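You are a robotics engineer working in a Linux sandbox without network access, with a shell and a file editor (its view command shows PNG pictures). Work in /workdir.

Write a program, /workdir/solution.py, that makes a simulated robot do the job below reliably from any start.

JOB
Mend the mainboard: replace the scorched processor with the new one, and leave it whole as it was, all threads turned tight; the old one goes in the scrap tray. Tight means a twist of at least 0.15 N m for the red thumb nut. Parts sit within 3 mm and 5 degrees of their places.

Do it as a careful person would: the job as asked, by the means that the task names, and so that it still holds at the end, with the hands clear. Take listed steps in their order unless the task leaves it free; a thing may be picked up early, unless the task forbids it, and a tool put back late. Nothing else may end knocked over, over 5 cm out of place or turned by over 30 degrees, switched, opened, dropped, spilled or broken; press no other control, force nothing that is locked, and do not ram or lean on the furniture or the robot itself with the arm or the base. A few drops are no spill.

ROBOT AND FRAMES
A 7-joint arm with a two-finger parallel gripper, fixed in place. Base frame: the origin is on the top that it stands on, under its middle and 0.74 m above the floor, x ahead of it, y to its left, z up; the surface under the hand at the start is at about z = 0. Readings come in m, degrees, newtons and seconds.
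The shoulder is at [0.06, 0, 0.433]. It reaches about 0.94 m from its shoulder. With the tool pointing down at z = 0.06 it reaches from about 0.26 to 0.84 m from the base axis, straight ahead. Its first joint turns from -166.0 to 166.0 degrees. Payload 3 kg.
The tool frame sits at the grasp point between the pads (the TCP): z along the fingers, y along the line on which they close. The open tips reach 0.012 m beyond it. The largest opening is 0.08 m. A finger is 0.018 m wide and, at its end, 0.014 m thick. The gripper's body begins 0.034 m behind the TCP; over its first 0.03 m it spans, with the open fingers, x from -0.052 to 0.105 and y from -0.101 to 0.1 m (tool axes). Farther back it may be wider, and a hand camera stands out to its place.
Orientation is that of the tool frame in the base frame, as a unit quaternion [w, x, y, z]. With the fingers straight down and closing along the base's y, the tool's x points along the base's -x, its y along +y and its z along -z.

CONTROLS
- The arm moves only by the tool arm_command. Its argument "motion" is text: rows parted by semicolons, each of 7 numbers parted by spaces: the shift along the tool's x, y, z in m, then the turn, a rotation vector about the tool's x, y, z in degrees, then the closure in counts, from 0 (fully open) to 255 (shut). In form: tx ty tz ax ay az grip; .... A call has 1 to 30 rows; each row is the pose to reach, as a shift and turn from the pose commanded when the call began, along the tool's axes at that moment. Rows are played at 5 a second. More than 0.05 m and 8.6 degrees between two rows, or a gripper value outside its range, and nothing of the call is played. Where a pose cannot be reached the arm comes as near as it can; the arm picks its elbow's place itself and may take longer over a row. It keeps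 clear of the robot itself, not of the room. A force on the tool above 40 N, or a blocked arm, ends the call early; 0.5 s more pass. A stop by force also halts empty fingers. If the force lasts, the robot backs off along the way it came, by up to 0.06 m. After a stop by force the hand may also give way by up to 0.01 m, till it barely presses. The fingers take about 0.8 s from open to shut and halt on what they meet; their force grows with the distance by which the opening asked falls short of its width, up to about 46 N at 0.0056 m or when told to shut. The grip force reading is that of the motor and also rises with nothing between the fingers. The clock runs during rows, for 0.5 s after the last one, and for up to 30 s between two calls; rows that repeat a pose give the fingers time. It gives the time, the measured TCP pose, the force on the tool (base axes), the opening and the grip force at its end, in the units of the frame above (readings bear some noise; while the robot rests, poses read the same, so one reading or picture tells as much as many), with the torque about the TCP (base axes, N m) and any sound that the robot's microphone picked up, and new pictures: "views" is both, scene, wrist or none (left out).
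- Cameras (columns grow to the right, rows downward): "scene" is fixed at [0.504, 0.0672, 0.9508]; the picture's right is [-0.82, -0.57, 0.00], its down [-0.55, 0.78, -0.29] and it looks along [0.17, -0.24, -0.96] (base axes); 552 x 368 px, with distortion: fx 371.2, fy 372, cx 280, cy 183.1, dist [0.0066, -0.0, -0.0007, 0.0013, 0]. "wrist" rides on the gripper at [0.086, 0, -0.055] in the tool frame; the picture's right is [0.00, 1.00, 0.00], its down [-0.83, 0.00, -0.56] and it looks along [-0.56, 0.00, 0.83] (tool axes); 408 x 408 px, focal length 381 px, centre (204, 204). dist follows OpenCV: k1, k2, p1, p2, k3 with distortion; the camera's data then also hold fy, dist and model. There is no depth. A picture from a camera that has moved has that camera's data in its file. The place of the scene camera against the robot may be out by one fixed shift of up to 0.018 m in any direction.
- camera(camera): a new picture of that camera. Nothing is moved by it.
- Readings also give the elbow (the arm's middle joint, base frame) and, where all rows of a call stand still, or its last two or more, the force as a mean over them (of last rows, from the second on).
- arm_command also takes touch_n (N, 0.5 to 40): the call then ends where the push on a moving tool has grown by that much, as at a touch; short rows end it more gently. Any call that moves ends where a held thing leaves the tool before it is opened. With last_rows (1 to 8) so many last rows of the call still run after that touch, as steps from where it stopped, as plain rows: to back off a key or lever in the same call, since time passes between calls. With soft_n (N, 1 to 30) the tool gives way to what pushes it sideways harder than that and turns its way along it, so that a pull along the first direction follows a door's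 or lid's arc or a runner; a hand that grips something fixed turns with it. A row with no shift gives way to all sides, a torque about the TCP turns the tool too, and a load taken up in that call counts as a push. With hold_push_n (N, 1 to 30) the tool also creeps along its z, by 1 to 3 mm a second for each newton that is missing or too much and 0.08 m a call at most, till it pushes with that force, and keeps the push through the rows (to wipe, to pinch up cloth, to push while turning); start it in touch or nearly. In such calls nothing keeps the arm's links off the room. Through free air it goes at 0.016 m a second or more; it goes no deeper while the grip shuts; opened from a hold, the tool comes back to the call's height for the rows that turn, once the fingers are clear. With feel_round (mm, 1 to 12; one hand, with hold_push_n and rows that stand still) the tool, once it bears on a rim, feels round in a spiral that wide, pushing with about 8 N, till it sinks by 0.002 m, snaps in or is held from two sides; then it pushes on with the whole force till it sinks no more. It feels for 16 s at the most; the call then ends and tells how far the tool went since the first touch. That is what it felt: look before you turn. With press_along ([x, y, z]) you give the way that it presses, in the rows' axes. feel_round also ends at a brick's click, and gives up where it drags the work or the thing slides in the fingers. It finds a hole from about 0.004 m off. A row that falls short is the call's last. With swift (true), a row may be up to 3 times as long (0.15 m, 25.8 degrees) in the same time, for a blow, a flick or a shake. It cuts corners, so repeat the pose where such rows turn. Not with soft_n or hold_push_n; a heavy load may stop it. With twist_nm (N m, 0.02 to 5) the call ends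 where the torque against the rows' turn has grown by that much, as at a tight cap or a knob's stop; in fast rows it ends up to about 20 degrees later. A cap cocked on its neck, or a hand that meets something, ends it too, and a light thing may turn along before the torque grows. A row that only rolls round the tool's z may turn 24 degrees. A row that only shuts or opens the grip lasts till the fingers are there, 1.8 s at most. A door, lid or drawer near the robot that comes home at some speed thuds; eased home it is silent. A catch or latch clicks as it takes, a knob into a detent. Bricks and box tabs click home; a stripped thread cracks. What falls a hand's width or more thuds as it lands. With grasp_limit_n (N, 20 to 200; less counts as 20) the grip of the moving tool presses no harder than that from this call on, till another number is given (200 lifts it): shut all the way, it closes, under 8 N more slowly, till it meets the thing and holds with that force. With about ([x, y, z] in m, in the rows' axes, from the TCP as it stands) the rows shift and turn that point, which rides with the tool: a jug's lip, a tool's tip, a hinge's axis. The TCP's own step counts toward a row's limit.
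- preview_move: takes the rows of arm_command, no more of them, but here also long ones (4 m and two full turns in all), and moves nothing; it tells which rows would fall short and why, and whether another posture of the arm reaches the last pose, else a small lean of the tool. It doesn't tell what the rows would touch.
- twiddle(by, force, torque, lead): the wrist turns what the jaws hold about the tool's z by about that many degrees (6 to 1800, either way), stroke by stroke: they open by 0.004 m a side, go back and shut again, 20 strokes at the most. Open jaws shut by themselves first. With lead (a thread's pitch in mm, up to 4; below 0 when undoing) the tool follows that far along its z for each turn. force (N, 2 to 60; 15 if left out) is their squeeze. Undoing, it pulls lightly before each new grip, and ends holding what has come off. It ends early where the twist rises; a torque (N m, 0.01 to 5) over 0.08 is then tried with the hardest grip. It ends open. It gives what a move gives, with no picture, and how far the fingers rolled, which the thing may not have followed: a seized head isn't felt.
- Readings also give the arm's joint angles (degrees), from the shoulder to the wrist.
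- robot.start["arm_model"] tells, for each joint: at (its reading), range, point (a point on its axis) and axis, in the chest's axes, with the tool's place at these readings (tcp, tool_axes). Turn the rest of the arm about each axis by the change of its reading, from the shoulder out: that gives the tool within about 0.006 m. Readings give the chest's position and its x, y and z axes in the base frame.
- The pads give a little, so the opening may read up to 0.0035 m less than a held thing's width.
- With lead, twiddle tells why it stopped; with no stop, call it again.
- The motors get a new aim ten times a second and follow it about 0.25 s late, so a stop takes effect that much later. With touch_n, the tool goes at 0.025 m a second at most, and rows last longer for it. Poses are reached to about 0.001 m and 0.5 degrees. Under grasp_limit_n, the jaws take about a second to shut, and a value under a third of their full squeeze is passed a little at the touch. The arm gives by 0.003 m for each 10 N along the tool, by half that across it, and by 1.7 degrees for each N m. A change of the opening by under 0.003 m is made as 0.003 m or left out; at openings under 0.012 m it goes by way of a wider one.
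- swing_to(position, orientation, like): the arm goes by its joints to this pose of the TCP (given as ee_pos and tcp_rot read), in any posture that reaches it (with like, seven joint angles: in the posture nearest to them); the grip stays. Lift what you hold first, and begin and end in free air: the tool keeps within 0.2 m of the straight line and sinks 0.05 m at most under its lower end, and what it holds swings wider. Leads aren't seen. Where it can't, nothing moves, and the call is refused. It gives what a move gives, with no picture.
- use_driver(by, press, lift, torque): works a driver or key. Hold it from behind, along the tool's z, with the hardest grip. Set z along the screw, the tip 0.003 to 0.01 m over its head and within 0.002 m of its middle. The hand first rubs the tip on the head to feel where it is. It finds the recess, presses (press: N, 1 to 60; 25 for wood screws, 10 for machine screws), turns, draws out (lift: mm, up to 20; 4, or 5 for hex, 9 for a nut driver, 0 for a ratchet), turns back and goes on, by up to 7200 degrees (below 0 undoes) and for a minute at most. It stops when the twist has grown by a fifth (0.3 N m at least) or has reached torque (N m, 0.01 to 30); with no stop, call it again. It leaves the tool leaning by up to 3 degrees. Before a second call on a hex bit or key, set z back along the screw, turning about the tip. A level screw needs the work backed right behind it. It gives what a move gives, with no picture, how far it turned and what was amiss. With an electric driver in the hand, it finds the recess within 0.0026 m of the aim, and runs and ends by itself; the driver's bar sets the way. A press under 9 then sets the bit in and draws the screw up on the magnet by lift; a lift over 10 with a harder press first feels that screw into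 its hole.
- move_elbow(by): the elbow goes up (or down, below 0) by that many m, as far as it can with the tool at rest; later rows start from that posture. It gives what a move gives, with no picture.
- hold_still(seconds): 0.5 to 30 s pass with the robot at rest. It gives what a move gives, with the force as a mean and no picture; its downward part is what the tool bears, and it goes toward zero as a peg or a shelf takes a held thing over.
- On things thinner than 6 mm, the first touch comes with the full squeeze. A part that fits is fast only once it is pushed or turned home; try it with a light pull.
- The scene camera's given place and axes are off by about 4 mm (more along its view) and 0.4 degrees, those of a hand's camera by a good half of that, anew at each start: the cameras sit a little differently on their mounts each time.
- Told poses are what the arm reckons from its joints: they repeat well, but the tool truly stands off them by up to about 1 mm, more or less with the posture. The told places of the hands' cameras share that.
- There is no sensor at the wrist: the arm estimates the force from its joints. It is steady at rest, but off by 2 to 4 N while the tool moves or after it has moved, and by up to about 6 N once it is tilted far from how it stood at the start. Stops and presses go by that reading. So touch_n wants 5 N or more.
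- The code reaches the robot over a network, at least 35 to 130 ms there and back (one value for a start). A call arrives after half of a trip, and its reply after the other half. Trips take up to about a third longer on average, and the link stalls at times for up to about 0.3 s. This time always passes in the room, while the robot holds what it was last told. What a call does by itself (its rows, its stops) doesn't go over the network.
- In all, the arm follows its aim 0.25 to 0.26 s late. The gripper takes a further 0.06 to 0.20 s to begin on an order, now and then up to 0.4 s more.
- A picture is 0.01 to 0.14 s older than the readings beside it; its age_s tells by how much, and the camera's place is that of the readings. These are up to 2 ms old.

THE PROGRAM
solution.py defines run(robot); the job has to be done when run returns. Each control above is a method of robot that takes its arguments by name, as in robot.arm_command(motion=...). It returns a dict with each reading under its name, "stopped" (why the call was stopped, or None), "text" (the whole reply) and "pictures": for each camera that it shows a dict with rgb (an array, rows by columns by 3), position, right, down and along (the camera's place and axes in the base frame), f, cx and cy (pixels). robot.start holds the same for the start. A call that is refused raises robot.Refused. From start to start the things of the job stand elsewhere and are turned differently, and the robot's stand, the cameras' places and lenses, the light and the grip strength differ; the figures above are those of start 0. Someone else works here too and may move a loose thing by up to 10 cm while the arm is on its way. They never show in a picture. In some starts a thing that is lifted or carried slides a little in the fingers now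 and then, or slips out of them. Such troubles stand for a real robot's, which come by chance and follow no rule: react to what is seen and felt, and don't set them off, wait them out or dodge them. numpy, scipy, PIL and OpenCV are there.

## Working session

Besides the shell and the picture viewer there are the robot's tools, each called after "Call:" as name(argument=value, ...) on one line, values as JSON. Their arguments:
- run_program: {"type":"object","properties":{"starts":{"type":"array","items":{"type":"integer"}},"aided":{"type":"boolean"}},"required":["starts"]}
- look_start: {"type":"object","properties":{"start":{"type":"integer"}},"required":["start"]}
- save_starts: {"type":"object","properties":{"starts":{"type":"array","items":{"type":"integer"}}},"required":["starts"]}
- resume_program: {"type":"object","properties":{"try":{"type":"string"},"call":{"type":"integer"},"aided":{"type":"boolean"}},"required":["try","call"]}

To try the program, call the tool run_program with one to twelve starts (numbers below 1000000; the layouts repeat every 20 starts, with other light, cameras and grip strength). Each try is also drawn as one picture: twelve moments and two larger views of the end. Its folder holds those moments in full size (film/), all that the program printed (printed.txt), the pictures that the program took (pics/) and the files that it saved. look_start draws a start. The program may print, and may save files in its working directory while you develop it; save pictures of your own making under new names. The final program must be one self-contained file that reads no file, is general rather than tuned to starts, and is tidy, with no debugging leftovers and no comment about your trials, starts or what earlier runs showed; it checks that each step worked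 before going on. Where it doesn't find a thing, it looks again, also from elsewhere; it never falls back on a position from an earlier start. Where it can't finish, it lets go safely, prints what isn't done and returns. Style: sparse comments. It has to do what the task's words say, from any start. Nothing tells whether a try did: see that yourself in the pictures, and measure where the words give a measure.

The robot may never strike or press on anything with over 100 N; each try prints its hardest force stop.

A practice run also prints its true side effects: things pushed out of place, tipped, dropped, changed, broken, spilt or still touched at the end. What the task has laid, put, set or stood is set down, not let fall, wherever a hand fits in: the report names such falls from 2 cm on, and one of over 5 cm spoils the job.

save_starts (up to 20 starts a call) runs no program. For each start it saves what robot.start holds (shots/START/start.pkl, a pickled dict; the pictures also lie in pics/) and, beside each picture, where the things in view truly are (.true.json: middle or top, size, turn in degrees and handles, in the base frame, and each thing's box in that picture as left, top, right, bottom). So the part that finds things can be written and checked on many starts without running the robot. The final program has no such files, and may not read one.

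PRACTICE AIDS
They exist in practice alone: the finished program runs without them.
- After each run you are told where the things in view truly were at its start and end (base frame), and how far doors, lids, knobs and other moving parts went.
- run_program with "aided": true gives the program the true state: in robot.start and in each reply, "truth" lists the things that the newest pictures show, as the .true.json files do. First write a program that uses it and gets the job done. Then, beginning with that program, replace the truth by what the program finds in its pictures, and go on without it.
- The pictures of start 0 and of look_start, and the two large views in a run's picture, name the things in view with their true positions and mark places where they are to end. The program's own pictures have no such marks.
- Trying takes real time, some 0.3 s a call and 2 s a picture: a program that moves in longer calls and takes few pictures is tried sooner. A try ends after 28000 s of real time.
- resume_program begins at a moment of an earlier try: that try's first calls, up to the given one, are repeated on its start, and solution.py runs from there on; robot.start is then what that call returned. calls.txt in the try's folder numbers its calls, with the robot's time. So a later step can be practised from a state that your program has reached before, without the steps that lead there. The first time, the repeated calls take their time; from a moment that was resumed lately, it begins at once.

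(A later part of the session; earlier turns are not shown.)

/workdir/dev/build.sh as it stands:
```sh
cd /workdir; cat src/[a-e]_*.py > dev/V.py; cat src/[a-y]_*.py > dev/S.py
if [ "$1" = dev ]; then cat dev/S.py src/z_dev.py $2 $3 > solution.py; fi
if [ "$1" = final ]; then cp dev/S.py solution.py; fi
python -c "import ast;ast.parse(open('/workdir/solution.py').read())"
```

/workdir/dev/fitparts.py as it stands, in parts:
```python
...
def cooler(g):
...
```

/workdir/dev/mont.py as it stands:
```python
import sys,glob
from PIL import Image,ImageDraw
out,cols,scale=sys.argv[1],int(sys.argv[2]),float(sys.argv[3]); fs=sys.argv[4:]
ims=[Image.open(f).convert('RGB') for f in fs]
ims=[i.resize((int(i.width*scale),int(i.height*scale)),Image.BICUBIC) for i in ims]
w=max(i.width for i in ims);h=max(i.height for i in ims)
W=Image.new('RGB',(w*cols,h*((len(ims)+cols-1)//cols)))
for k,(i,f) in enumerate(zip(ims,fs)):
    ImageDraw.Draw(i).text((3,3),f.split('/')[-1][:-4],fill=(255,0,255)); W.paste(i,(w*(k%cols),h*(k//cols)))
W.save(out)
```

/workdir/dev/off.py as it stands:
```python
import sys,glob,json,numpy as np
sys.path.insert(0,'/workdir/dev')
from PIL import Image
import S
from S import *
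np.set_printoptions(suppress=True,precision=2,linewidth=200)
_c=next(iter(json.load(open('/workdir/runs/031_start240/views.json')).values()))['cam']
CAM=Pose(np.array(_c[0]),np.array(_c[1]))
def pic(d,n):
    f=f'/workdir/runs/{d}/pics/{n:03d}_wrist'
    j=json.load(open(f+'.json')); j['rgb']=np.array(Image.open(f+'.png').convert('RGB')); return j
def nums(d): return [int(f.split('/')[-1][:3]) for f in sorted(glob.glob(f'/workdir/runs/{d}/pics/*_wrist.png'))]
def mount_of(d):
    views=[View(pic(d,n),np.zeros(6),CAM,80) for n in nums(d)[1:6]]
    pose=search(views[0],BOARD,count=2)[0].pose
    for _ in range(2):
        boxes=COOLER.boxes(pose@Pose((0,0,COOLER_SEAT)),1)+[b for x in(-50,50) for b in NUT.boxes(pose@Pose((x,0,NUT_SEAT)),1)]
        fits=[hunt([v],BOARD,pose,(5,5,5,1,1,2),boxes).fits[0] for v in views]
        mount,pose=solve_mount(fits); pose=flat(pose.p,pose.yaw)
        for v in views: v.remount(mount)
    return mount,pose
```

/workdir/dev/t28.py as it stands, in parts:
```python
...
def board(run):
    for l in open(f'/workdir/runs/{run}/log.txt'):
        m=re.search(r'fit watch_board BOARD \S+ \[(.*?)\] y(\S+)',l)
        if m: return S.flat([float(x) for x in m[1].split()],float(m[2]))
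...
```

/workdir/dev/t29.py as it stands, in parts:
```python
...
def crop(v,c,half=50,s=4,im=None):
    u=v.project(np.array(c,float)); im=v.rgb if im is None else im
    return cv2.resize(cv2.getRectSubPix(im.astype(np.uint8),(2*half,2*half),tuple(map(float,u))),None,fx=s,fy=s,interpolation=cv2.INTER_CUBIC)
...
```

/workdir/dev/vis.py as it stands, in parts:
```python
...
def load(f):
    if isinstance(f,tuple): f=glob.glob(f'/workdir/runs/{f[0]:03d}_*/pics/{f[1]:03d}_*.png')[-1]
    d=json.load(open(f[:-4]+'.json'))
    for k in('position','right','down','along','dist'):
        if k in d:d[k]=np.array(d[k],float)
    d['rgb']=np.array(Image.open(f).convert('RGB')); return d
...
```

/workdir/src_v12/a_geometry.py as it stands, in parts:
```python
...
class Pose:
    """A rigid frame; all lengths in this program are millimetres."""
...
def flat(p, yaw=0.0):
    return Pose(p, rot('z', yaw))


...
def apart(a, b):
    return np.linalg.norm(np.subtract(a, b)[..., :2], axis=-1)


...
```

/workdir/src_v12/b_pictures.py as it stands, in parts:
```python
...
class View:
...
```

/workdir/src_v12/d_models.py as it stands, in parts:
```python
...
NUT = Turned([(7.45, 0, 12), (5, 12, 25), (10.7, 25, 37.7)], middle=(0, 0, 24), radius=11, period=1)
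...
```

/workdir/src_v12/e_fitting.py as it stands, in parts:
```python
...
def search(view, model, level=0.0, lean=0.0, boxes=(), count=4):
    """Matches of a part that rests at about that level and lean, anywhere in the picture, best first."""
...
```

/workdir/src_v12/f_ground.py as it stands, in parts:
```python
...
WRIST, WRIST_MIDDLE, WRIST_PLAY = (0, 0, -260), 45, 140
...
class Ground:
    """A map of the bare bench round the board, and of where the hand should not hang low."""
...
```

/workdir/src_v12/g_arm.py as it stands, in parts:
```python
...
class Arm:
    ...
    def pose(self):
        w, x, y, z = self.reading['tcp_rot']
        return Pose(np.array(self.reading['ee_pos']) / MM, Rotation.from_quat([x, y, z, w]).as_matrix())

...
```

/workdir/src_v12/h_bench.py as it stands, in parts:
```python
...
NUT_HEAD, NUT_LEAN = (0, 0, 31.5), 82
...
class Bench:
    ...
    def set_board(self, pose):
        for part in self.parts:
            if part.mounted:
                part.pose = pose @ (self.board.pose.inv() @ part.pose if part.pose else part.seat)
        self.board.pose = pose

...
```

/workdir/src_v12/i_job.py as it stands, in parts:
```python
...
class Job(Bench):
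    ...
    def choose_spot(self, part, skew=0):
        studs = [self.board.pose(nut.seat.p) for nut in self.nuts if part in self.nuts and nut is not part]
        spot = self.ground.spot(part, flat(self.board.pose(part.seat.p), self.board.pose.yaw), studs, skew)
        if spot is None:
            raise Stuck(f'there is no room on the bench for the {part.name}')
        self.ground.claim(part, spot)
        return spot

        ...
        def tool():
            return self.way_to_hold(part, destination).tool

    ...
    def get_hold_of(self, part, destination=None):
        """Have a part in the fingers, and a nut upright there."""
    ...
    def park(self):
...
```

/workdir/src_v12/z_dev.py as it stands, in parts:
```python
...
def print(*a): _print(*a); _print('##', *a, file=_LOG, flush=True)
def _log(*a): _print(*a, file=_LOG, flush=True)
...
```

View /workdir/dev/leaf.png

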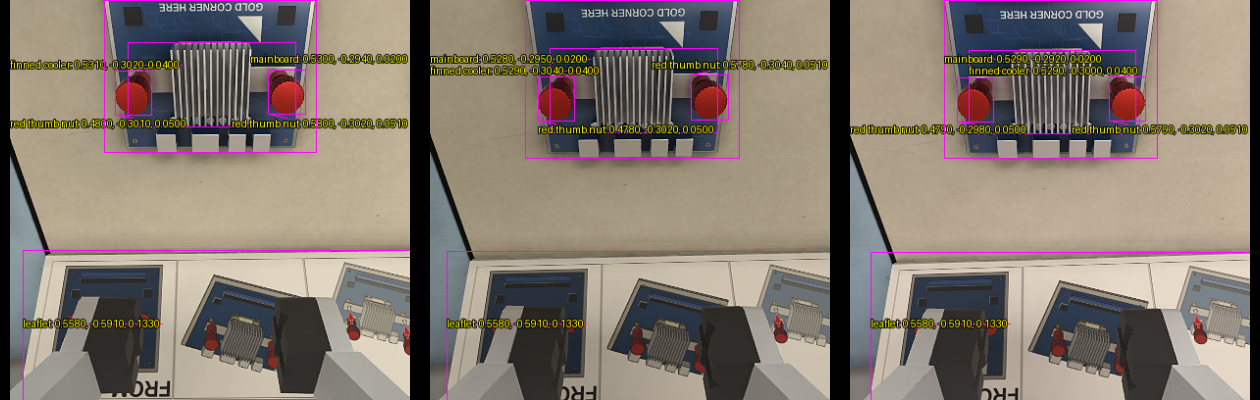

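Call:
run_program(starts=[376,377,378,379,380,381,382,383])

```text
start 376: the program ran to its end; ended at 1301 s after 386 calls; force stops 0; side effects: none; picture: runs/053_start376/film.png
truly, at the start (base frame, m): processor middle [0.675, -0.185, 0.018], turned 180.0 degrees; finned cooler middle [0.58, -0.353, 0.04], turned -180.0 degrees; red thumb nut middle [0.63, -0.353, 0.051], turned -180.0 degrees; red thumb nut middle [0.53, -0.353, 0.051], turned -180.0 degrees; scrap tray top [0.543, -0.187, 0.004], turned -123.0 degrees; dimmer cover middle [0.247, -0.445, 0.041], turned 180.0 degrees; orange relay middle [0.185, -0.327, 0.014], turned 180.0 degrees; triac module middle [0.185, -0.275, 0.017], turned 180.0 degrees; leaflet middle [0.015, -0.639, 0.133], turned 180.0 degrees; cross screwdriver middle [0.015, -0.5, 0.015], turned -180.0 degrees; screw rack middle [0.015, -0.447, 0.006], turned 180.0 degrees; dimmer chassis middle [0.015, -0.306, 0.029], turned 180.0 degrees; ring choke middle [0.25, -0.275, 0.007], turned -180.0 degrees; triac module middle [0.185, -0.215, 0.017], turned 180.0 degrees; cartridge fuse middle [0.32, -0.263, 0.011], turned -180.0 degrees; ring choke middle [0.25, -0.215, 0.007], turned -180.0 degrees
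truly, at the end (base frame, m): finned cooler middle [0.581, -0.357, 0.04], turned 176.0 degrees; red thumb nut middle [0.63, -0.36, 0.051], turned 166.0 degrees; red thumb nut middle [0.53, -0.354, 0.05], turned -49.0 degrees; scorched processor middle [0.544, -0.187, 0.007], turned -123.0 degrees; scrap tray top [0.544, -0.187, 0.004], turned -123.0 degrees; mainboard middle [0.581, -0.349, 0.02], turned 176.0 degrees; scrap tray middle [0.544, -0.187, 0.011], turned -123.0 degrees; chip stand middle [0.675, -0.185, 0.008], turned 180.0 degrees; orange fuse carton middle [0.785, -0.35, 0.009], turned -90.0 degrees; leaflet middle [0.61, -0.639, 0.133], turned 180.0 degrees; white triac carton middle [0.785, -0.22, 0.009], turned -90.0 degrees; fuse rest middle [0.32, -0.24, 0.005], turned 180.0 degrees; cartridge fuse middle [0.32, -0.219, 0.011], turned -180.0 degrees; blue mailer right inner wall middle [0.879, -0.259, 0.002], turned to 0.0 degrees (shut 90.0, open 0.0); dimmer cover middle [0.247, -0.445, 0.041], turned 180.0 degrees; blue mailer right wall top middle [0.912, -0.259, 0.002], turned to 0.0 degrees (shut 90.0, open 0.0)
truly, parts that move: blue mailer right inner wall turns from 90 (shut) to 0 (open) degrees: 0 at the start, 0 to 0 on the way, 0 at the end; blue mailer right wall top turns from 90 (shut) to 0 (open) degrees: 0 at the start, 0 to 0 on the way, 0 at the end; blue mailer right back ear turns from 90 (shut) to 0 (open) degrees: 0 at the start, 0 to 0 on the way, 0 at the end; blue mailer right lid wing turns from 90 (shut) to 0 (open) degrees: 0 at the start, 0 to 0 on the way, 0 at the end; blue mailer right outer wall turns from 90 (shut) to 0 (open) degrees: -0 at the start, -0 to -0 on the way, -0 at the end; blue mailer right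 front ear turns from 90 (shut) to 0 (open) degrees: -0 at the start, -0 to -0 on the way, -0 at the end
Done: find the mainboard
Done: take off the first nut
Done: take off the second nut
Done: lift off the cooler
Done: put the scorched processor in the scrap tray
Done: seat the new processor
Done: put the cooler back
Done: screw on the first nut
Done: screw on the second nut
Done: tighten both nuts
Done: look the work over

start 377: the program ran to its end; ended at 606 s after 140 calls; force stops 0; side effects: none; picture: runs/053_start377/film.png
truly, at the start (base frame, m): processor middle [0.725, -0.135, 0.018], turned 180.0 degrees; finned cooler middle [0.63, -0.303, 0.04], turned -180.0 degrees; red thumb nut middle [0.68, -0.303, 0.051], turned -180.0 degrees; red thumb nut middle [0.58, -0.303, 0.051], turned -180.0 degrees; scrap tray top [0.591, -0.126, 0.004], turned 121.0 degrees
truly, at the end (base frame, m): processor middle [0.725, -0.135, 0.018], turned 180.0 degrees; finned cooler middle [0.63, -0.301, 0.04], turned 180.0 degrees; red thumb nut middle [0.641, -0.398, 0.019], turned 151.0 degrees; red thumb nut middle [0.618, -0.427, 0.019], turned -76.0 degrees; scrap tray top [0.591, -0.126, 0.004], turned 121.0 degrees; mainboard middle [0.629, -0.294, 0.02], turned 180.0 degrees; leaflet middle [0.661, -0.591, 0.133], turned -180.0 degrees; scrap tray middle [0.591, -0.126, 0.011], turned 121.0 degrees; orange fuse carton middle [0.835, -0.3, 0.009], turned -90.0 degrees; chip stand middle [0.725, -0.135, 0.008], turned 180.0 degrees; dimmer cover middle [0.297, -0.395, 0.041], turned 180.0 degrees; white triac carton middle [0.835, -0.17, 0.009], turned -90.0 degrees; blue mailer right inner wall middle [0.929, -0.209,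 0.002], turned to 0.0 degrees (shut 90.0, open 0.0); blue mailer right wall top middle [0.962, -0.209, 0.002], turned to 0.0 degrees (shut 90.0, open 0.0); blue mailer right back ear middle [1.005, -0.295, 0.002], turned to 0.0 degrees (shut 90.0, open 0.0); blue mailer right lid wing middle [1.016, -0.382, 0.002], turned to 0.0 degrees (shut 90.0, open 0.0)
truly, parts that move: blue mailer right inner wall turns from 90 (shut) to 0 (open) degrees: 0 at the start, 0 to 0 on the way, 0 at the end; blue mailer right wall top turns from 90 (shut) to 0 (open) degrees: 0 at the start, 0 to 0 on the way, 0 at the end; blue mailer right back ear turns from 90 (shut) to 0 (open) degrees: 0 at the start, 0 to 0 on the way, 0 at the end; blue mailer right lid wing turns from 90 (shut) to 0 (open) degrees: 0 at the start, 0 to 0 on the way, 0 at the end
Done: find the mainboard
Done: take off the first nut
Mishap: the part slipped out of the fingers
Mishap: the part slipped out of the fingers
Mishap: a pose was out of reach
Mishap: a pose was out of reach
Mishap: a pose was out of reach
Mishap: a pose was out of reach
Mishap: a pose was out of reach
Mishap: a pose was out of reach
Mishap: a pose was out of reach
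Mishap: a pose was out of reach
Mishap: a pose was out of reach
Mishap: a pose was out of reach
Stopped: it went wrong too often. Not done: take off the second nut; lift off the cooler; put the scorched processor in the scrap tray; seat the new processor; put the cooler back; screw on the first nut; screw on the second nut; tighten both nuts; look the work over
Mishap: a pose was out of reach
Mishap: a pose was out of reach
Mishap: a pose was out of reach
Mishap: a pose was out of reach

start 378: the program ran to its end; ended at 1142 s after 331 calls; force stops 0; side effects: none; picture: runs/053_start378/film.png
truly, at the start (base frame, m): processor middle [0.725, -0.135, 0.018], turned 180.0 degrees; finned cooler middle [0.63, -0.303, 0.04], turned -180.0 degrees; red thumb nut middle [0.68, -0.303, 0.051], turned -180.0 degrees; red thumb nut middle [0.58, -0.303, 0.051], turned -180.0 degrees; scrap tray top [0.605, -0.143, 0.004], turned 27.0 degrees; cartridge fuse middle [0.37, -0.169, 0.011], turned -180.0 degrees; scrap tray middle [0.605, -0.143, 0.011], turned 27.0 degrees; fuse rest middle [0.37, -0.19, 0.005], turned 180.0 degrees; cartridge fuse middle [0.37, -0.213, 0.011], turned -180.0 degrees; chip stand middle [0.725, -0.135, 0.008], turned 180.0 degrees; mainboard middle [0.63, -0.295, 0.02], turned 180.0 degrees
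truly, at the end (base frame, m): finned cooler middle [0.63, -0.307, 0.04], turned 177.0 degrees; red thumb nut middle [0.679, -0.309, 0.051], turned 144.0 degrees; red thumb nut middle [0.579, -0.303, 0.05], turned -65.0 degrees; scorched processor middle [0.604, -0.146, 0.007], turned -153.0 degrees; scrap tray top [0.604, -0.144, 0.004], turned 27.0 degrees; mainboard middle [0.63, -0.298, 0.02], turned 177.0 degrees; scrap tray middle [0.604, -0.144, 0.011], turned 27.0 degrees; chip stand middle [0.725, -0.135, 0.008], turned 180.0 degrees; orange fuse carton middle [0.835, -0.3, 0.009], turned -90.0 degrees; leaflet middle [0.66, -0.589, 0.133], turned 180.0 degrees; white triac carton middle [0.835, -0.17, 0.009], turned -90.0 degrees; cartridge fuse middle [0.37, -0.213, 0.011], turned -180.0 degrees; fuse rest middle [0.37, -0.19, 0.005], turned 180.0 degrees; cartridge fuse middle [0.37, -0.169, 0.011], turned -180.0 degrees; blue mailer right inner wall middle [0.929, -0.209, 0.002], turned to 0.0 degrees (shut 90.0, open 0.0); dimmer cover middle [0.297, -0.395, 0.041], turned 180.0 degrees
truly, parts that move: blue mailer right inner wall turns from 90 (shut) to 0 (open) degrees: 0 at the start, 0 to 0 on the way, 0 at the end; blue mailer right lid wing turns from 90 (shut) to 0 (open) degrees: 0 at the start, 0 to 0 on the way, 0 at the end; blue mailer right wall top turns from 90 (shut) to 0 (open) degrees: 0 at the start, 0 to 0 on the way, 0 at the end; blue mailer right back ear turns from 90 (shut) to 0 (open) degrees: 0 at the start, 0 to 0 on the way, 0 at the end; blue mailer right outer wall turns from 90 (shut) to 0 (open) degrees: -0 at the start, -0 to -0 on the way, -0 at the end; blue mailer right front ear turns from 90 (shut) to 0 (open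) degrees: -0 at the start, -0 to -0 on the way, -0 at the end
Done: find the mainboard
Done: take off the first nut
Done: take off the second nut
Done: lift off the cooler
Done: put the scorched processor in the scrap tray
Done: seat the new processor
Done: put the cooler back
Done: screw on the first nut
Done: screw on the second nut
Done: tighten both nuts
Done: look the work over

start 379: the program ran to its end; ended at 1366 s after 408 calls; force stops 0; side effects: none; picture: runs/053_start379/film.png
truly, at the start (base frame, m): processor middle [0.775, -0.185, 0.018], turned 180.0 degrees; finned cooler middle [0.68, -0.353, 0.04], turned -180.0 degrees; red thumb nut middle [0.73, -0.353, 0.051], turned -180.0 degrees; red thumb nut middle [0.63, -0.353, 0.051], turned -180.0 degrees; scorched processor middle [0.68, -0.353, 0.024], turned 180.0 degrees; scrap tray top [0.599, -0.201, 0.004], turned 176.0 degrees; leaflet middle [0.115, -0.639, 0.133], turned 180.0 degrees; cross screwdriver middle [0.115, -0.5, 0.015], turned -180.0 degrees; dimmer cover middle [0.347, -0.445, 0.041], turned 180.0 degrees; screw rack middle [0.115, -0.447, 0.006], turned 180.0 degrees; orange relay middle [0.285, -0.327, 0.014], turned 180.0 degrees; dimmer chassis middle [0.115, -0.306, 0.029], turned 180.0 degrees; triac module middle [0.285, -0.275, 0.017], turned 180.0 degrees; ring choke middle [0.35, -0.275, 0.007], turned -180.0 degrees; triac module middle [0.285, -0.215, 0.017], turned 180.0 degrees; cartridge fuse middle [0.42, -0.263, 0.011], turned -180.0 degrees
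truly, at the end (base frame, m): finned cooler middle [0.679, -0.351, 0.04], turned 178.0 degrees; red thumb nut middle [0.728, -0.353, 0.05], turned 137.0 degrees; red thumb nut middle [0.628, -0.35, 0.051], turned -25.0 degrees; mainboard middle [0.678, -0.344, 0.02], turned 178.0 degrees; scrap tray middle [0.598, -0.201, 0.011], turned 176.0 degrees; chip stand middle [0.775, -0.185, 0.008], turned 180.0 degrees; orange fuse carton middle [0.885, -0.35, 0.009], turned -90.0 degrees; leaflet middle [0.71, -0.639, 0.133], turned 180.0 degrees; white triac carton middle [0.885, -0.22, 0.009], turned -90.0 degrees; blue mailer right inner wall middle [0.979, -0.259, 0.002], turned to 0.0 degrees (shut 90.0, open 0.0); dimmer cover middle [0.347, -0.445, 0.041], turned 180.0 degrees; blue mailer right wall top middle [1.012, -0.259, 0.002], turned to 0.0 degrees (shut 90.0, open 0.0)
truly, parts that move: blue mailer right inner wall turns from 90 (shut) to 0 (open) degrees: 0 at the start, 0 to 0 on the way, 0 at the end; blue mailer right wall top turns from 90 (shut) to 0 (open) degrees: 0 at the start, 0 to 0 on the way, 0 at the end; blue mailer right back ear turns from 90 (shut) to 0 (open) degrees: 0 at the start, 0 to 0 on the way, 0 at the end; blue mailer right outer wall turns from 90 (shut) to 0 (open) degrees: -0 at the start, -0 to -0 on the way, -0 at the end; blue mailer right front ear turns from 90 (shut) to 0 (open) degrees: -0 at the start, -0 to -0 on the way, -0 at the end
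Done: find the mainboard
Done: take off the first nut
Done: take off the second nut
Done: lift off the cooler
Done: put the scorched processor in the scrap tray
Done: seat the new processor
Done: put the cooler back
Done: screw on the first nut
Done: screw on the second nut
Done: tighten both nuts
Done: look the work over

start 380: the program ran to its end; ended at 1258 s after 333 calls; force stops 0; side effects: none; picture: runs/053_start380/film.png
truly, at the start (base frame, m): processor middle [0.725, -0.085, 0.018], turned 180.0 degrees; finned cooler middle [0.63, -0.253, 0.04], turned -180.0 degrees; red thumb nut middle [0.68, -0.253, 0.051], turned -180.0 degrees; red thumb nut middle [0.58, -0.253, 0.051], turned -180.0 degrees; scrap tray top [0.527, -0.094, 0.004], turned -158.0 degrees; dimmer cover middle [0.297, -0.345, 0.041], turned 180.0 degrees; orange relay middle [0.235, -0.227, 0.014], turned 180.0 degrees; leaflet middle [0.065, -0.539, 0.133], turned 180.0 degrees; cross screwdriver middle [0.065, -0.4, 0.015], turned -180.0 degrees; triac module middle [0.235, -0.175, 0.017], turned 180.0 degrees; ring choke middle [0.3, -0.175, 0.007], turned -180.0 degrees; cartridge fuse middle [0.37, -0.163, 0.011], turned -180.0 degrees; screw rack middle [0.065, -0.347, 0.006], turned 180.0 degrees; fuse rest middle [0.37, -0.14, 0.005], turned 180.0 degrees; cartridge fuse middle [0.37, -0.119, 0.011], turned -180.0 degrees; triac module middle [0.235, -0.115, 0.017], turned 180.0 degrees
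truly, at the end (base frame, m): finned cooler middle [0.629, -0.251, 0.04], turned 180.0 degrees; red thumb nut middle [0.678, -0.251, 0.051], turned -7.0 degrees; red thumb nut middle [0.578, -0.25, 0.05], turned -74.0 degrees; scorched processor middle [0.526, -0.094, 0.007], turned -158.0 degrees; scrap tray top [0.526, -0.094, 0.004], turned -158.0 degrees; mainboard middle [0.628, -0.242, 0.02], turned 180.0 degrees; scrap tray middle [0.526, -0.094, 0.011], turned -158.0 degrees; chip stand middle [0.725, -0.085, 0.008], turned -180.0 degrees; orange fuse carton middle [0.835, -0.25, 0.009], turned -90.0 degrees; leaflet middle [0.66, -0.539, 0.133], turned 180.0 degrees; white triac carton middle [0.835, -0.12, 0.009], turned -90.0 degrees; blue mailer right inner wall middle [0.929, -0.159, 0.002], turned to 0.0 degrees (shut 90.0, open 0.0); dimmer cover middle [0.297, -0.345, 0.041], turned 180.0 degrees; blue mailer right wall top middle [0.962, -0.159, 0.002], turned to 0.0 degrees (shut 90.0, open 0.0)
truly, parts that move: blue mailer right inner wall turns from 90 (shut) to 0 (open) degrees: 0 at the start, 0 to 0 on the way, 0 at the end; blue mailer right wall top turns from 90 (shut) to 0 (open) degrees: 0 at the start, 0 to 0 on the way, 0 at the end; blue mailer right back ear turns from 90 (shut) to 0 (open) degrees: 0 at the start, 0 to 0 on the way, 0 at the end; blue mailer right lid wing turns from 90 (shut) to 0 (open) degrees: 0 at the start, 0 to 0 on the way, 0 at the end; blue mailer right outer wall turns from 90 (shut) to 0 (open) degrees: -0 at the start, -0 to -0 on the way, -0 at the end; blue mailer right front ear turns from 90 (shut) to 0 (open) degrees: -0 at the start, -0 to -0 on the way, -0 at the end
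Done: find the mainboard
Done: take off the first nut
Done: take off the second nut
Done: lift off the cooler
Done: put the scorched processor in the scrap tray
Done: seat the new processor
Done: put the cooler back
Done: screw on the first nut
Done: screw on the second nut
Done: tighten both nuts
Done: look the work over

start 381: the program ran to its end; ended at 1246 s after 359 calls; force stops 0; side effects: none; picture: runs/053_start381/film.png
truly, at the start (base frame, m): processor middle [0.675, -0.085, 0.018], turned 180.0 degrees; finned cooler middle [0.58, -0.253, 0.04], turned -180.0 degrees; red thumb nut middle [0.63, -0.253, 0.051], turned -180.0 degrees; red thumb nut middle [0.53, -0.253, 0.051], turned -180.0 degrees; scrap tray top [0.496, -0.099, 0.004], turned -93.0 degrees; scrap tray middle [0.496, -0.099, 0.011], turned -93.0 degrees; cartridge fuse middle [0.32, -0.163, 0.011], turned -180.0 degrees; cartridge fuse middle [0.32, -0.119, 0.011], turned -180.0 degrees; fuse rest middle [0.32, -0.14, 0.005], turned 180.0 degrees; mainboard middle [0.58, -0.245, 0.02], turned -180.0 degrees; ring choke middle [0.25, -0.175, 0.007], turned -180.0 degrees; ring choke middle [0.25, -0.115, 0.007], turned -180.0 degrees; chip stand middle [0.675, -0.085, 0.008], turned 180.0 degrees; dimmer cover middle [0.247, -0.345, 0.041], turned 180.0 degrees; triac module middle [0.185, -0.175, 0.017], turned 180.0 degrees; triac module middle [0.185, -0.115, 0.017], turned 180.0 degrees
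truly, at the end (base frame, m): finned cooler middle [0.58, -0.254, 0.04], turned 179.0 degrees; red thumb nut middle [0.629, -0.254, 0.051], turned 9.0 degrees; red thumb nut middle [0.529, -0.252, 0.05], turned -67.0 degrees; scorched processor middle [0.496, -0.097, 0.007], turned -93.0 degrees; scrap tray top [0.496, -0.097, 0.004], turned -93.0 degrees; mainboard middle [0.579, -0.245, 0.02], turned 179.0 degrees; scrap tray middle [0.496, -0.097, 0.011], turned -93.0 degrees; chip stand middle [0.675, -0.085, 0.008], turned 180.0 degrees; orange fuse carton middle [0.785, -0.25, 0.009], turned -90.0 degrees; leaflet middle [0.61, -0.539, 0.133], turned 180.0 degrees; white triac carton middle [0.785, -0.12, 0.009], turned -90.0 degrees; cartridge fuse middle [0.32, -0.163, 0.011], turned -180.0 degrees; fuse rest middle [0.32, -0.14, 0.005], turned 180.0 degrees; cartridge fuse middle [0.32, -0.119, 0.011], turned -180.0 degrees; blue mailer right inner wall middle [0.879, -0.159, 0.002], turned to 0.0 degrees (shut 90.0, open 0.0); dimmer cover middle [0.247, -0.345, 0.041], turned 180.0 degrees
truly, parts that move: blue mailer right inner wall turns from 90 (shut) to 0 (open) degrees: 0 at the start, 0 to 0 on the way, 0 at the end; blue mailer right wall top turns from 90 (shut) to 0 (open) degrees: 0 at the start, 0 to 0 on the way, 0 at the end; blue mailer right outer wall turns from 90 (shut) to 0 (open) degrees: -0 at the start, -0 to -0 on the way, -0 at the end; blue mailer right back ear turns from 90 (shut) to 0 (open) degrees: 0 at the start, 0 to 0 on the way, 0 at the end; blue mailer right front ear turns from 90 (shut) to 0 (open) degrees: -0 at the start, -0 to -0 on the way, -0 at the end; blue mailer right lid wing turns from 90 (shut) to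 0 (open) degrees: 0 at the start, 0 to 0 on the way, 0 at the end
Done: find the mainboard
Done: take off the first nut
Mishap: the part slipped out of the fingers
Done: take off the second nut
Done: lift off the cooler
Done: put the scorched processor in the scrap tray
Done: seat the new processor
Done: put the cooler back
Done: screw on the first nut
Done: screw on the second nut
Done: tighten both nuts
Done: look the work over

start 382: the program ran to its end; ended at 1312 s after 402 calls; force stops 0; side effects: none; picture: runs/053_start382/film.png
truly, at the start (base frame, m): processor middle [0.725, -0.085, 0.018], turned 180.0 degrees; finned cooler middle [0.63, -0.253, 0.04], turned -180.0 degrees; red thumb nut middle [0.68, -0.253, 0.051], turned -180.0 degrees; red thumb nut middle [0.58, -0.253, 0.051], turned -180.0 degrees; scrap tray top [0.545, -0.093, 0.004], turned 95.0 degrees; scrap tray middle [0.545, -0.093, 0.011], turned 95.0 degrees; mainboard middle [0.63, -0.245, 0.02], turned -180.0 degrees; ring choke middle [0.3, -0.115, 0.007], turned -180.0 degrees; ring choke middle [0.3, -0.175, 0.007], turned -180.0 degrees; chip stand middle [0.725, -0.085, 0.008], turned 180.0 degrees; triac module middle [0.235, -0.115, 0.017], turned 180.0 degrees; triac module middle [0.235, -0.175, 0.017], turned 180.0 degrees; dimmer cover middle [0.297, -0.345, 0.041], turned 180.0 degrees; white triac carton middle [0.835, -0.12, 0.009], turned -90.0 degrees; orange fuse carton middle [0.835, -0.25, 0.009], turned -90.0 degrees
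truly, at the end (base frame, m): finned cooler middle [0.629, -0.25, 0.04], turned 179.0 degrees; red thumb nut middle [0.678, -0.252, 0.051], turned -20.0 degrees; red thumb nut middle [0.578, -0.249, 0.05], turned -38.0 degrees; scorched processor middle [0.55, -0.107, 0.007], turned 152.0 degrees; scrap tray top [0.546, -0.092, 0.004], turned 95.0 degrees; mainboard middle [0.628, -0.242, 0.02], turned 178.0 degrees; scrap tray middle [0.546, -0.092, 0.011], turned 95.0 degrees; chip stand middle [0.725, -0.085, 0.008], turned 180.0 degrees; orange fuse carton middle [0.835, -0.25, 0.009], turned -90.0 degrees; leaflet middle [0.66, -0.539, 0.133], turned 180.0 degrees; white triac carton middle [0.835, -0.12, 0.009], turned -90.0 degrees; cartridge fuse middle [0.37, -0.163, 0.011], turned -180.0 degrees; fuse rest middle [0.37, -0.14, 0.005], turned 180.0 degrees; cartridge fuse middle [0.37, -0.119, 0.011], turned -180.0 degrees; blue mailer right inner wall middle [0.929, -0.159, 0.002], turned to 0.0 degrees (shut 90.0, open 0.0); dimmer cover middle [0.297, -0.345, 0.041], turned 180.0 degrees
truly, parts that move: blue mailer right inner wall turns from 90 (shut) to 0 (open) degrees: 0 at the start, 0 to 0 on the way, 0 at the end; blue mailer right wall top turns from 90 (shut) to 0 (open) degrees: 0 at the start, 0 to 0 on the way, 0 at the end; blue mailer right lid wing turns from 90 (shut) to 0 (open) degrees: 0 at the start, 0 to 0 on the way, 0 at the end; blue mailer right back ear turns from 90 (shut) to 0 (open) degrees: 0 at the start, 0 to 0 on the way, 0 at the end; blue mailer right outer wall turns from 90 (shut) to 0 (open) degrees: -0 at the start, -0 to -0 on the way, -0 at the end; blue mailer right front ear turns from 90 (shut) to 0 (open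) degrees: -0 at the start, -0 to -0 on the way, -0 at the end
Done: find the mainboard
Done: take off the first nut
Done: take off the second nut
Done: lift off the cooler
Mishap: the part slipped out of the fingers
Mishap: the part slipped out of the fingers
Done: put the scorched processor in the scrap tray
Done: seat the new processor
Done: put the cooler back
Done: screw on the first nut
Done: screw on the second nut
Done: tighten both nuts
Done: look the work over

start 383: the program ran to its end; ended at 1292 s after 379 calls; force stops 0; side effects: none; picture: runs/053_start383/film.png
truly, at the start (base frame, m): processor middle [0.625, -0.135, 0.018], turned 180.0 degrees; finned cooler middle [0.53, -0.303, 0.04], turned -180.0 degrees; red thumb nut middle [0.58, -0.303, 0.051], turned -180.0 degrees; red thumb nut middle [0.48, -0.303, 0.051], turned -180.0 degrees; scrap tray top [0.503, -0.105, 0.004], turned -178.0 degrees; dimmer cover middle [0.197, -0.395, 0.041], turned 180.0 degrees; mainboard middle [0.53, -0.295, 0.02], turned -180.0 degrees; leaflet middle [0.56, -0.589, 0.133], turned 180.0 degrees; cartridge fuse middle [0.27, -0.213, 0.011], turned -180.0 degrees; fuse rest middle [0.27, -0.19, 0.005], turned 180.0 degrees; cartridge fuse middle [0.27, -0.169, 0.011], turned -180.0 degrees; ring choke middle [0.2, -0.225, 0.007], turned -180.0 degrees; orange relay middle [0.135, -0.277, 0.014], turned 180.0 degrees; triac module middle [0.135, -0.225, 0.017], turned 180.0 degrees; ring choke middle [0.2, -0.165, 0.007], turned -180.0 degrees
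truly, at the end (base frame, m): finned cooler middle [0.529, -0.307, 0.04], turned 178.0 degrees; red thumb nut middle [0.579, -0.308, 0.05], turned -63.0 degrees; red thumb nut middle [0.479, -0.304, 0.05], turned -12.0 degrees; scorched processor middle [0.503, -0.107, 0.007], turned -178.0 degrees; scrap tray top [0.502, -0.105, 0.004], turned -178.0 degrees; mainboard middle [0.529, -0.298, 0.02], turned 178.0 degrees; chip stand middle [0.625, -0.135, 0.008], turned 180.0 degrees; scrap tray middle [0.502, -0.105, 0.011], turned -178.0 degrees; orange fuse carton middle [0.735, -0.3, 0.009], turned -90.0 degrees; leaflet middle [0.56, -0.589, 0.133], turned 180.0 degrees; white triac carton middle [0.735, -0.17, 0.009], turned -90.0 degrees; fuse rest middle [0.27, -0.19, 0.005], turned 180.0 degrees; cartridge fuse middle [0.27, -0.169, 0.011], turned -180.0 degrees; blue mailer right inner wall middle [0.829, -0.209, 0.002], turned to 0.0 degrees (shut 90.0, open 0.0); dimmer cover middle [0.197, -0.395, 0.041], turned 180.0 degrees; blue mailer right wall top middle [0.862, -0.209, 0.002], turned to 0.0 degrees (shut 90.0, open 0.0)
truly, parts that move: blue mailer right inner wall turns from 90 (shut) to 0 (open) degrees: 0 at the start, 0 to 0 on the way, 0 at the end; blue mailer right wall top turns from 90 (shut) to 0 (open) degrees: 0 at the start, 0 to 0 on the way, 0 at the end; blue mailer right back ear turns from 90 (shut) to 0 (open) degrees: 0 at the start, 0 to 0 on the way, 0 at the end; blue mailer right outer wall turns from 90 (shut) to 0 (open) degrees: -0 at the start, -0 to -0 on the way, -0 at the end; blue mailer right lid wing turns from 90 (shut) to 0 (open) degrees: 0 at the start, 0 to 0 on the way, 0 at the end; blue mailer right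 front ear turns from 90 (shut) to 0 (open) degrees: -0 at the start, -0 to -0 on the way, -0 at the end
Done: find the mainboard
Done: take off the first nut
Done: take off the second nut
Done: lift off the cooler
Done: put the scorched processor in the scrap tray
Done: seat the new processor
Done: put the cooler back
Mishap: the part slipped out of the fingers
Done: screw on the first nut
Done: screw on the second nut
Done: tighten both nuts
Done: look the work over
```

```bash
cd /workdir/dev; cat > poses.py <<'E'
from off import *
d=sys.argv[1]
cams=[l.split()[:2] for l in open(f'/workdir/runs/{d}/calls.txt') if 'camera' in l]
allp=[f.split('/')[-1] for f in sorted(glob.glob(f'/workdir/runs/{d}/pics/*.png'))][2:]
call={int(f[:3]):c for f,c in zip(allp,cams)}
for n in nums(d)[int(sys.argv[2]):]:
    v=View(pic(d,n),np.zeros(6),CAM,36); print(n,call[n],np.round(v.tool.p),round(v.tool.yaw),round(180-v.tool.tilt),'wrist',round(apart(v.tool(WRIST),0)))
E
python poses.py 053_start377 12; sed -n '84,140p' ../runs/053_start377/calls.txt | awk '{printf "%s:%s%s ", $1,$2,($4=="arm_command"?"":$4)}'; ls ../runs/053_start377/film; python mont.py m377.png 3 0.7 $(ls ../runs/053_start377/film/*.png | tail -3)
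```

```text
72 ['57', '263.9'] [ 445. -213.  369.] -26 0 wrist 493
74 ['59', '269.0'] [ 677. -304.  120.] 6 0 wrist 742
83 ['67', '354.3'] [ 677. -304.  122.] 6 0 wrist 744
92 ['75', '433.6'] [ 677. -303.  122.] 6 0 wrist 741
100 ['82', '478.6'] [ 679. -301.   91.] -174 0 wrist 742
105 ['87', '491.7'] [ 605. -361.  190.] -31 0 wrist 705
107 ['89', '496.5'] [ 675. -345.  174.] -91 0 wrist 757
110 ['91', '503.2'] [ 673. -397.   88.] -90 0 wrist 780
112 ['93', '507.9'] [ 500. -298.  370.] -31 0 wrist 582
114 ['95', '514.0'] [ 606. -341.  159.] -91 0 wrist 696
116 ['97', '520.1'] [ 627. -396.   94.] -97 0 wrist 742
127 ['107', '539.5'] [ 552. -302.  189.] -29 0 wrist 629
129 ['109', '544.7'] [ 554. -407.  167.] -89 0 wrist 688
132 ['112', '553.5'] [ 535. -472.   94.] -72 0 wrist 714
84:487.4 85:488.6 86:491.6 87:491.7camera 88:496.4 89:496.5camera 90:503.1 91:503.2camera 92:507.8 93:507.9camera 94:513.9 95:514.0camera 96:520.0 97:520.1camera 98:521.6 99:523.6 100:526.1 101:529.4 102:530.6 103:532.8 104:535.9 105:537.1 106:539.5 107:539.5camera 108:544.7 109:544.7camera 110:549.6 111:553.4 112:553.5camera 113:555.5 114:560.6 115:563.8 116:566.3 117:569.7 118:571.1 119:573.5 120:577.5 121:578.6 122:580.0 123:582.1 124:583.3 125:585.1 126:586.4 127:587.6 128:588.8 129:590.1 130:591.3 131:592.5 132:593.8 133:595.2 134:597.4 135:599.8 136:601.3 137:602.3 138:603.7 139:604.6 140:605.7 00_0s.png
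01_8s.png
02_19s.png
03_39s.png
04_119s.png
05_134s.png
06_211s.png
07_248s.png
08_346s.png
09_503s.png
10_561s.png
11_606s.png
```

View /workdir/dev/m377.png

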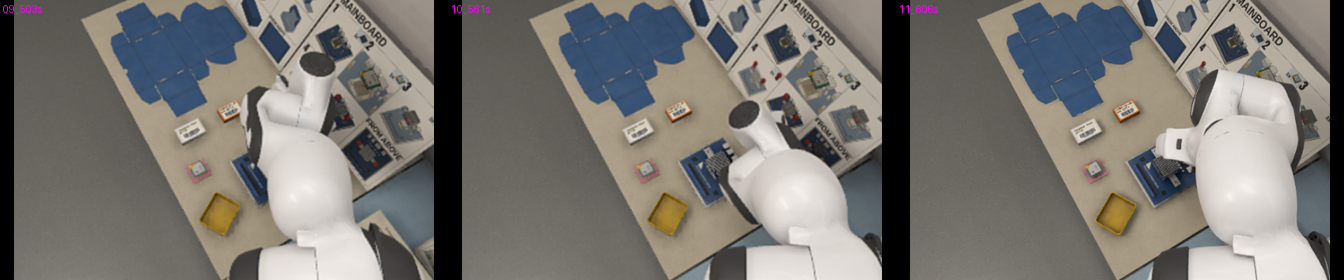

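```bash
cd /workdir; cmp solution.py dev/final_052.py && echo final; P=runs/053_start377/pics; python dev/mont.py dev/m377b.png 5 0.7 $(for n in 100 105 107 110 112 114 116 127 129 132; do echo $P/${n}_wrist.png; done); python - <<'E'
from PIL import Image
a=Image.open('dev/m377b.png'); b=Image.open('runs/053_start377/film.png').crop((0,600,1280,1000))
W=Image.new('RGB',(a.width,a.height+400)); W.paste(a,(0,0)); W.paste(b,(0,a.height)); W.save('dev/m377b.png')
E
cat src/a_geometry.py | sed -n 1,141p
```

```text
final
"""Replace the scorched processor on the mainboard.

The parts are known by their shapes. Their edges are fitted to the pictures before
every pick and every placement, and each step is checked by touch and by sight.
"""
from collections import namedtuple
from contextlib import suppress
from itertools import compress, groupby, product

import cv2
import numpy as np
from scipy.spatial.transform import Rotation

MM = 1e-3


# ---------------------------------------------------------------- geometry

def rot(axis, degrees):
    return Rotation.from_euler(axis, degrees, degrees=True).as_matrix()


def unit(v):
    v = np.asarray(v, float)
    return v / (np.linalg.norm(v, axis=-1, keepdims=True) + 1e-12)


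def wrap(angle, period=360.0):
    return (angle + period / 2) % period - period / 2


class Pose:
    """A rigid frame; all lengths in this program are millimetres."""

    def __init__(self, p=(0, 0, 0), R=None):
        self.p = np.array(p, float)
        self.R = np.eye(3) if R is None else R

    def __matmul__(self, other):
        return Pose(self.p + self.R @ other.p, self.R @ other.R)

    def __call__(self, points):
        return np.asarray(points, float) @ self.R.T + self.p

    def inv(self):
        return Pose(-self.R.T @ self.p, self.R.T)

    def nudged(self, step):
        return self @ Pose(step[:3], Rotation.from_rotvec(step[3:6], degrees=True).as_matrix())

    def step_to(self, other):
        rel = self.inv() @ other
        return np.r_[rel.p, Rotation.from_matrix(rel.R).as_rotvec(degrees=True)]

    def shifted(self, by):
        return Pose(self.p + by, self.R)

    def raised(self, by):
        return self.shifted((0, 0, by))

    def turned(self, degrees):
        return Pose(self.p, self.R @ rot('z', degrees))

    def at_height(self, z):
        return Pose([self.p[0], self.p[1], z], self.R)

    @property
    def yaw(self):
        return np.degrees(np.arctan2(-self.R[0, 1], self.R[1, 1]))

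    @property
    def tilt(self):
        return np.degrees(np.arccos(np.clip(self.R[2, 2], -1, 1)))


def flat(p, yaw=0.0):
    return Pose(p, rot('z', yaw))


def hand(p, yaw=0.0, pitch=0.0):
    """Tool pose, fingers down; a positive pitch lifts the camera's side."""
    return Pose(p, rot('z', yaw) @ rot('y', 180 + pitch))


def bearing(p):
    return np.degrees(np.arctan2(p[1], p[0]))


def apart(a, b):
    return np.linalg.norm(np.subtract(a, b)[..., :2], axis=-1)


def excess(p, centre, radius):
    """By how much, and which way, a point lies outside a circle on the bench."""
    return unit(np.subtract(p, centre) * [1, 1, 0]) * max(0, apart(p, centre) - radius)


def box(pose, low, high):
    return pose, np.array(low, float), np.array(high, float)


def straight(start, target, stride, turn=None):
    """Poses at even steps from just after start up to target."""
    turn = wrap(target.yaw - start.yaw) if turn is None else turn
    lean = Rotation.from_matrix((rot('z', turn) @ start.R).T @ target.R).as_rotvec(degrees=True)
    way = target.p - start.p
    count = int(max(np.linalg.norm(way) / stride, (abs(turn) + np.linalg.norm(lean)) / 8)) + 1
    return [Pose(start.p + k * way, rot('z', k * turn) @ start.R).nudged(np.r_[0, 0, 0, k * lean])
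            for k in np.linspace(0, 1, count + 1)[1:]]


def lattice(low, high, spacing):
    axes = [np.linspace(a, b, int(np.ceil((b - a) / spacing)) + 1) for a, b in zip(low, high)]
    return np.stack(np.meshgrid(*axes), -1).reshape(-1, 3)


def skyline(boxes, points, margin):
    """The height of the tallest box under or near each point."""
    tops = np.zeros(points.shape[:-1])
    for pose, low, high in boxes:
        back = flat(pose.p * [1, 1, 0], pose.yaw).inv()
        corners, xy = back(pose(lattice(low, high, 1e3))), back(points)[..., :2]
        over = (xy > corners[:, :2].min(0) - margin) & (xy < corners[:, :2].max(0) + margin)
        tops = np.maximum(tops, over.all(-1) * corners[:, 2].max())
    return tops


def hidden(eye, points, boxes):
    """Which points lie behind one of the boxes, seen from the eye."""
    out = np.zeros(len(points), bool)
    for pose, low, high in boxes:
        back = pose.inv()
        origin = back(eye)
        way = back(points) - origin
        way[np.abs(way) < 1e-9] = 1e-9
        a, b = (low - origin) / way, (high - origin) / way
        enter, leave = np.minimum(a, b).max(1), np.maximum(a, b).min(1)
        out |= (enter < leave) & (leave > 0) & (enter < 1 - 1.5 / np.linalg.norm(way, axis=1))
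    return out
```

View /workdir/dev/m377b.png

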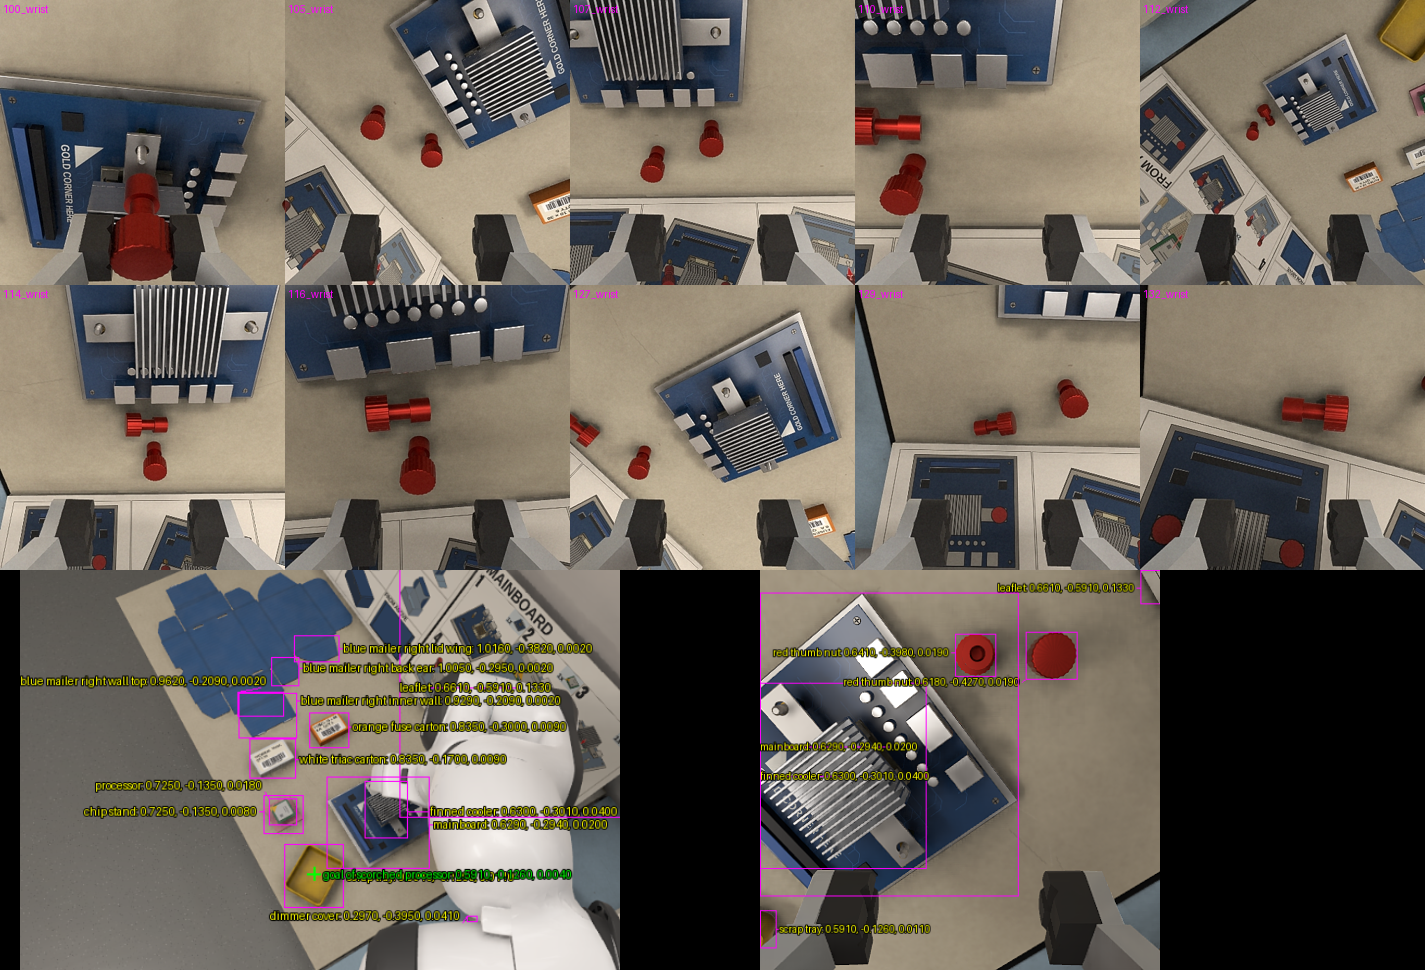

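```bash
cd /workdir/dev; python - <<'E'
from off import *
import base64
d='053_start377'
m,b=mount_of(d)
v=View(pic(d,132),m,CAM,36)
k=search(v,NUT,10,NUT_LEAN)[0]; print(k.score,k.pose.p,k.pose.tilt)
j=json.load(open(f'/workdir/runs/{d}/pics/072_wrist.json'))
png=base64.b64encode(open(f'/workdir/runs/{d}/pics/072_wrist.png','rb').read()).decode()
open('x_377.py','w').write(f'''
import base64 as _b64
_PIC={j!r}
_PIC['rgb']=cv2.imdecode(np.frombuffer(_b64.b64decode({png!r}),np.uint8),1)[...,::-1].copy()
def _restore(self):
    self.arm.mount=np.array({list(map(float,m))})
    self.cooler.mounted=self.old.mounted=True
    self.set_board(flat({tuple(map(float,b.p))},{float(b.yaw)})); self.home=self.board.pose
    A,B=self.nuts
    A.pose=flat((618,-427,0),0); B.pose=Pose({k.pose.p.tolist()},np.array({k.pose.R.tolist()}))
    self.ground=Ground(View(_PIC,self.arm.mount,self.arm.camera,36),self.board.pose)
    self.choose_spot(self.cooler); self.spots[B]=self.choose_spot(B); B.astray=True
def _setup(spy):
    print(spy.start['joint angles'],spy.start.get('arm_model'))
    spy.start=dict(spy.start,pictures=spy.r.camera(camera='wrist')['pictures']); spy.n+=1
    spy.hook=lambda s,r:_log('      q',r['joint angles'],'elbow',r['elbow'],r['stopped'])
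''')
E
cat > x_377a.py <<'E'
def _exp(self):
    self.get_hold_of(self.nuts[1]); self.park()
Job.steps = lambda self: [('restore', lambda: _restore(self)),('exp', lambda: _exp(self))]
E
cd ..; sh dev/build.sh dev dev/x_377.py dev/x_377a.py; python - <<'E'
import pickle
print(pickle.load(open('/workdir/shots/17/start.pkl','rb'))['arm_model'])
E
```

```text
0.9259259259259259 [ 535.53 -470.52    7.85] 79.9484130735883
{'at': [-61.4, 4.11, -0.05, 134.85, -0.01, 41.04, -61.47], 'range': [[-164.0, 164.0], [-99.0, 99.0], [-164.0, 164.0], [6.0, 174.0], [-164.0, 164.0], [-33.0, 179.0], [-209.0, 119.0]], 'point': [[0.06, 0.0, 0.0], [0.06, 0.0, 0.0], [0.0708, -0.0199, 0.3152], [0.1102, -0.0922, 0.3093], [0.2604, -0.3683, 0.0738], [0.2604, -0.3683, 0.0738], [0.3025, -0.4456, -0.0331]], 'axis': [[0.0, 0.0, 1.0], [0.878, 0.4786, 0.0], [0.0343, -0.063, 0.9974], [0.8784, 0.4779, -0.0001], [0.3138, -0.5768, -0.7542], [0.8783, 0.4781, -0.0002], [-0.0001, -0.0002, -1.0]], 'slides': [False, False, False, False, False, False, False], 'tcp': [0.3025, -0.4457, -0.1331], 'tool_axes': [[-1.0, -0.0005, 0.0001], [-0.0005, 1.0, -0.0002], [-0.0001, -0.0002, -1.0]]}
```

Call:
resume_program(try="053_start377", call=111)

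```text
start 377: the program ran to its end; ended at 611 s after 32 calls; force stops 0; side effects: none; picture: runs/054_start377/film.png
truly, at the start (base frame, m): processor middle [0.725, -0.135, 0.018], turned 180.0 degrees; finned cooler middle [0.63, -0.303, 0.04], turned -180.0 degrees; red thumb nut middle [0.68, -0.303, 0.051], turned -180.0 degrees; red thumb nut middle [0.58, -0.303, 0.051], turned -180.0 degrees; scrap tray top [0.591, -0.126, 0.004], turned 121.0 degrees
truly, at the end (base frame, m): processor middle [0.725, -0.135, 0.018], turned 180.0 degrees; finned cooler middle [0.631, -0.301, 0.04], turned 180.0 degrees; red thumb nut middle [0.599, -0.352, 0.033], turned -38.0 degrees; red thumb nut middle [0.618, -0.427, 0.019], turned -76.0 degrees; scrap tray top [0.591, -0.126, 0.004], turned 121.0 degrees; mainboard middle [0.629, -0.294, 0.02], turned 180.0 degrees; leaflet middle [0.66, -0.59, 0.133], turned -180.0 degrees; scrap tray middle [0.591, -0.126, 0.011], turned 121.0 degrees; orange fuse carton middle [0.835, -0.3, 0.009], turned -90.0 degrees; chip stand middle [0.725, -0.135, 0.008], turned 180.0 degrees; white triac carton middle [0.835, -0.17, 0.009], turned -90.0 degrees; blue mailer right inner wall middle [0.929, -0.209, 0.002], turned to 0.0 degrees (shut 90.0, open 0.0); blue mailer right wall top middle [0.962, -0.209, 0.002], turned to 0.0 degrees (shut 90.0, open 0.0); blue mailer right back ear middle [1.005, -0.295, 0.002], turned to 0.0 degrees (shut 90.0, open 0.0); blue mailer right lid wing middle [1.016, -0.382, 0.002], turned to 0.0 degrees (shut 90.0, open 0.0); blue mailer right outer wall middle [0.996, -0.209, 0.002], turned to -0.0 degrees (shut 90.0, open 0.0)
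truly, parts that move: blue mailer right inner wall turns from 90 (shut) to 0 (open) degrees: 0 at the start, 0 to 0 on the way, 0 at the end; blue mailer right wall top turns from 90 (shut) to 0 (open) degrees: 0 at the start, 0 to 0 on the way, 0 at the end; blue mailer right back ear turns from 90 (shut) to 0 (open) degrees: 0 at the start, 0 to 0 on the way, 0 at the end; blue mailer right lid wing turns from 90 (shut) to 0 (open) degrees: 0 at the start, 0 to 0 on the way, 0 at the end; blue mailer right outer wall turns from 90 (shut) to 0 (open) degrees: -0 at the start, -0 to -0 on the way, -0 at the end
```

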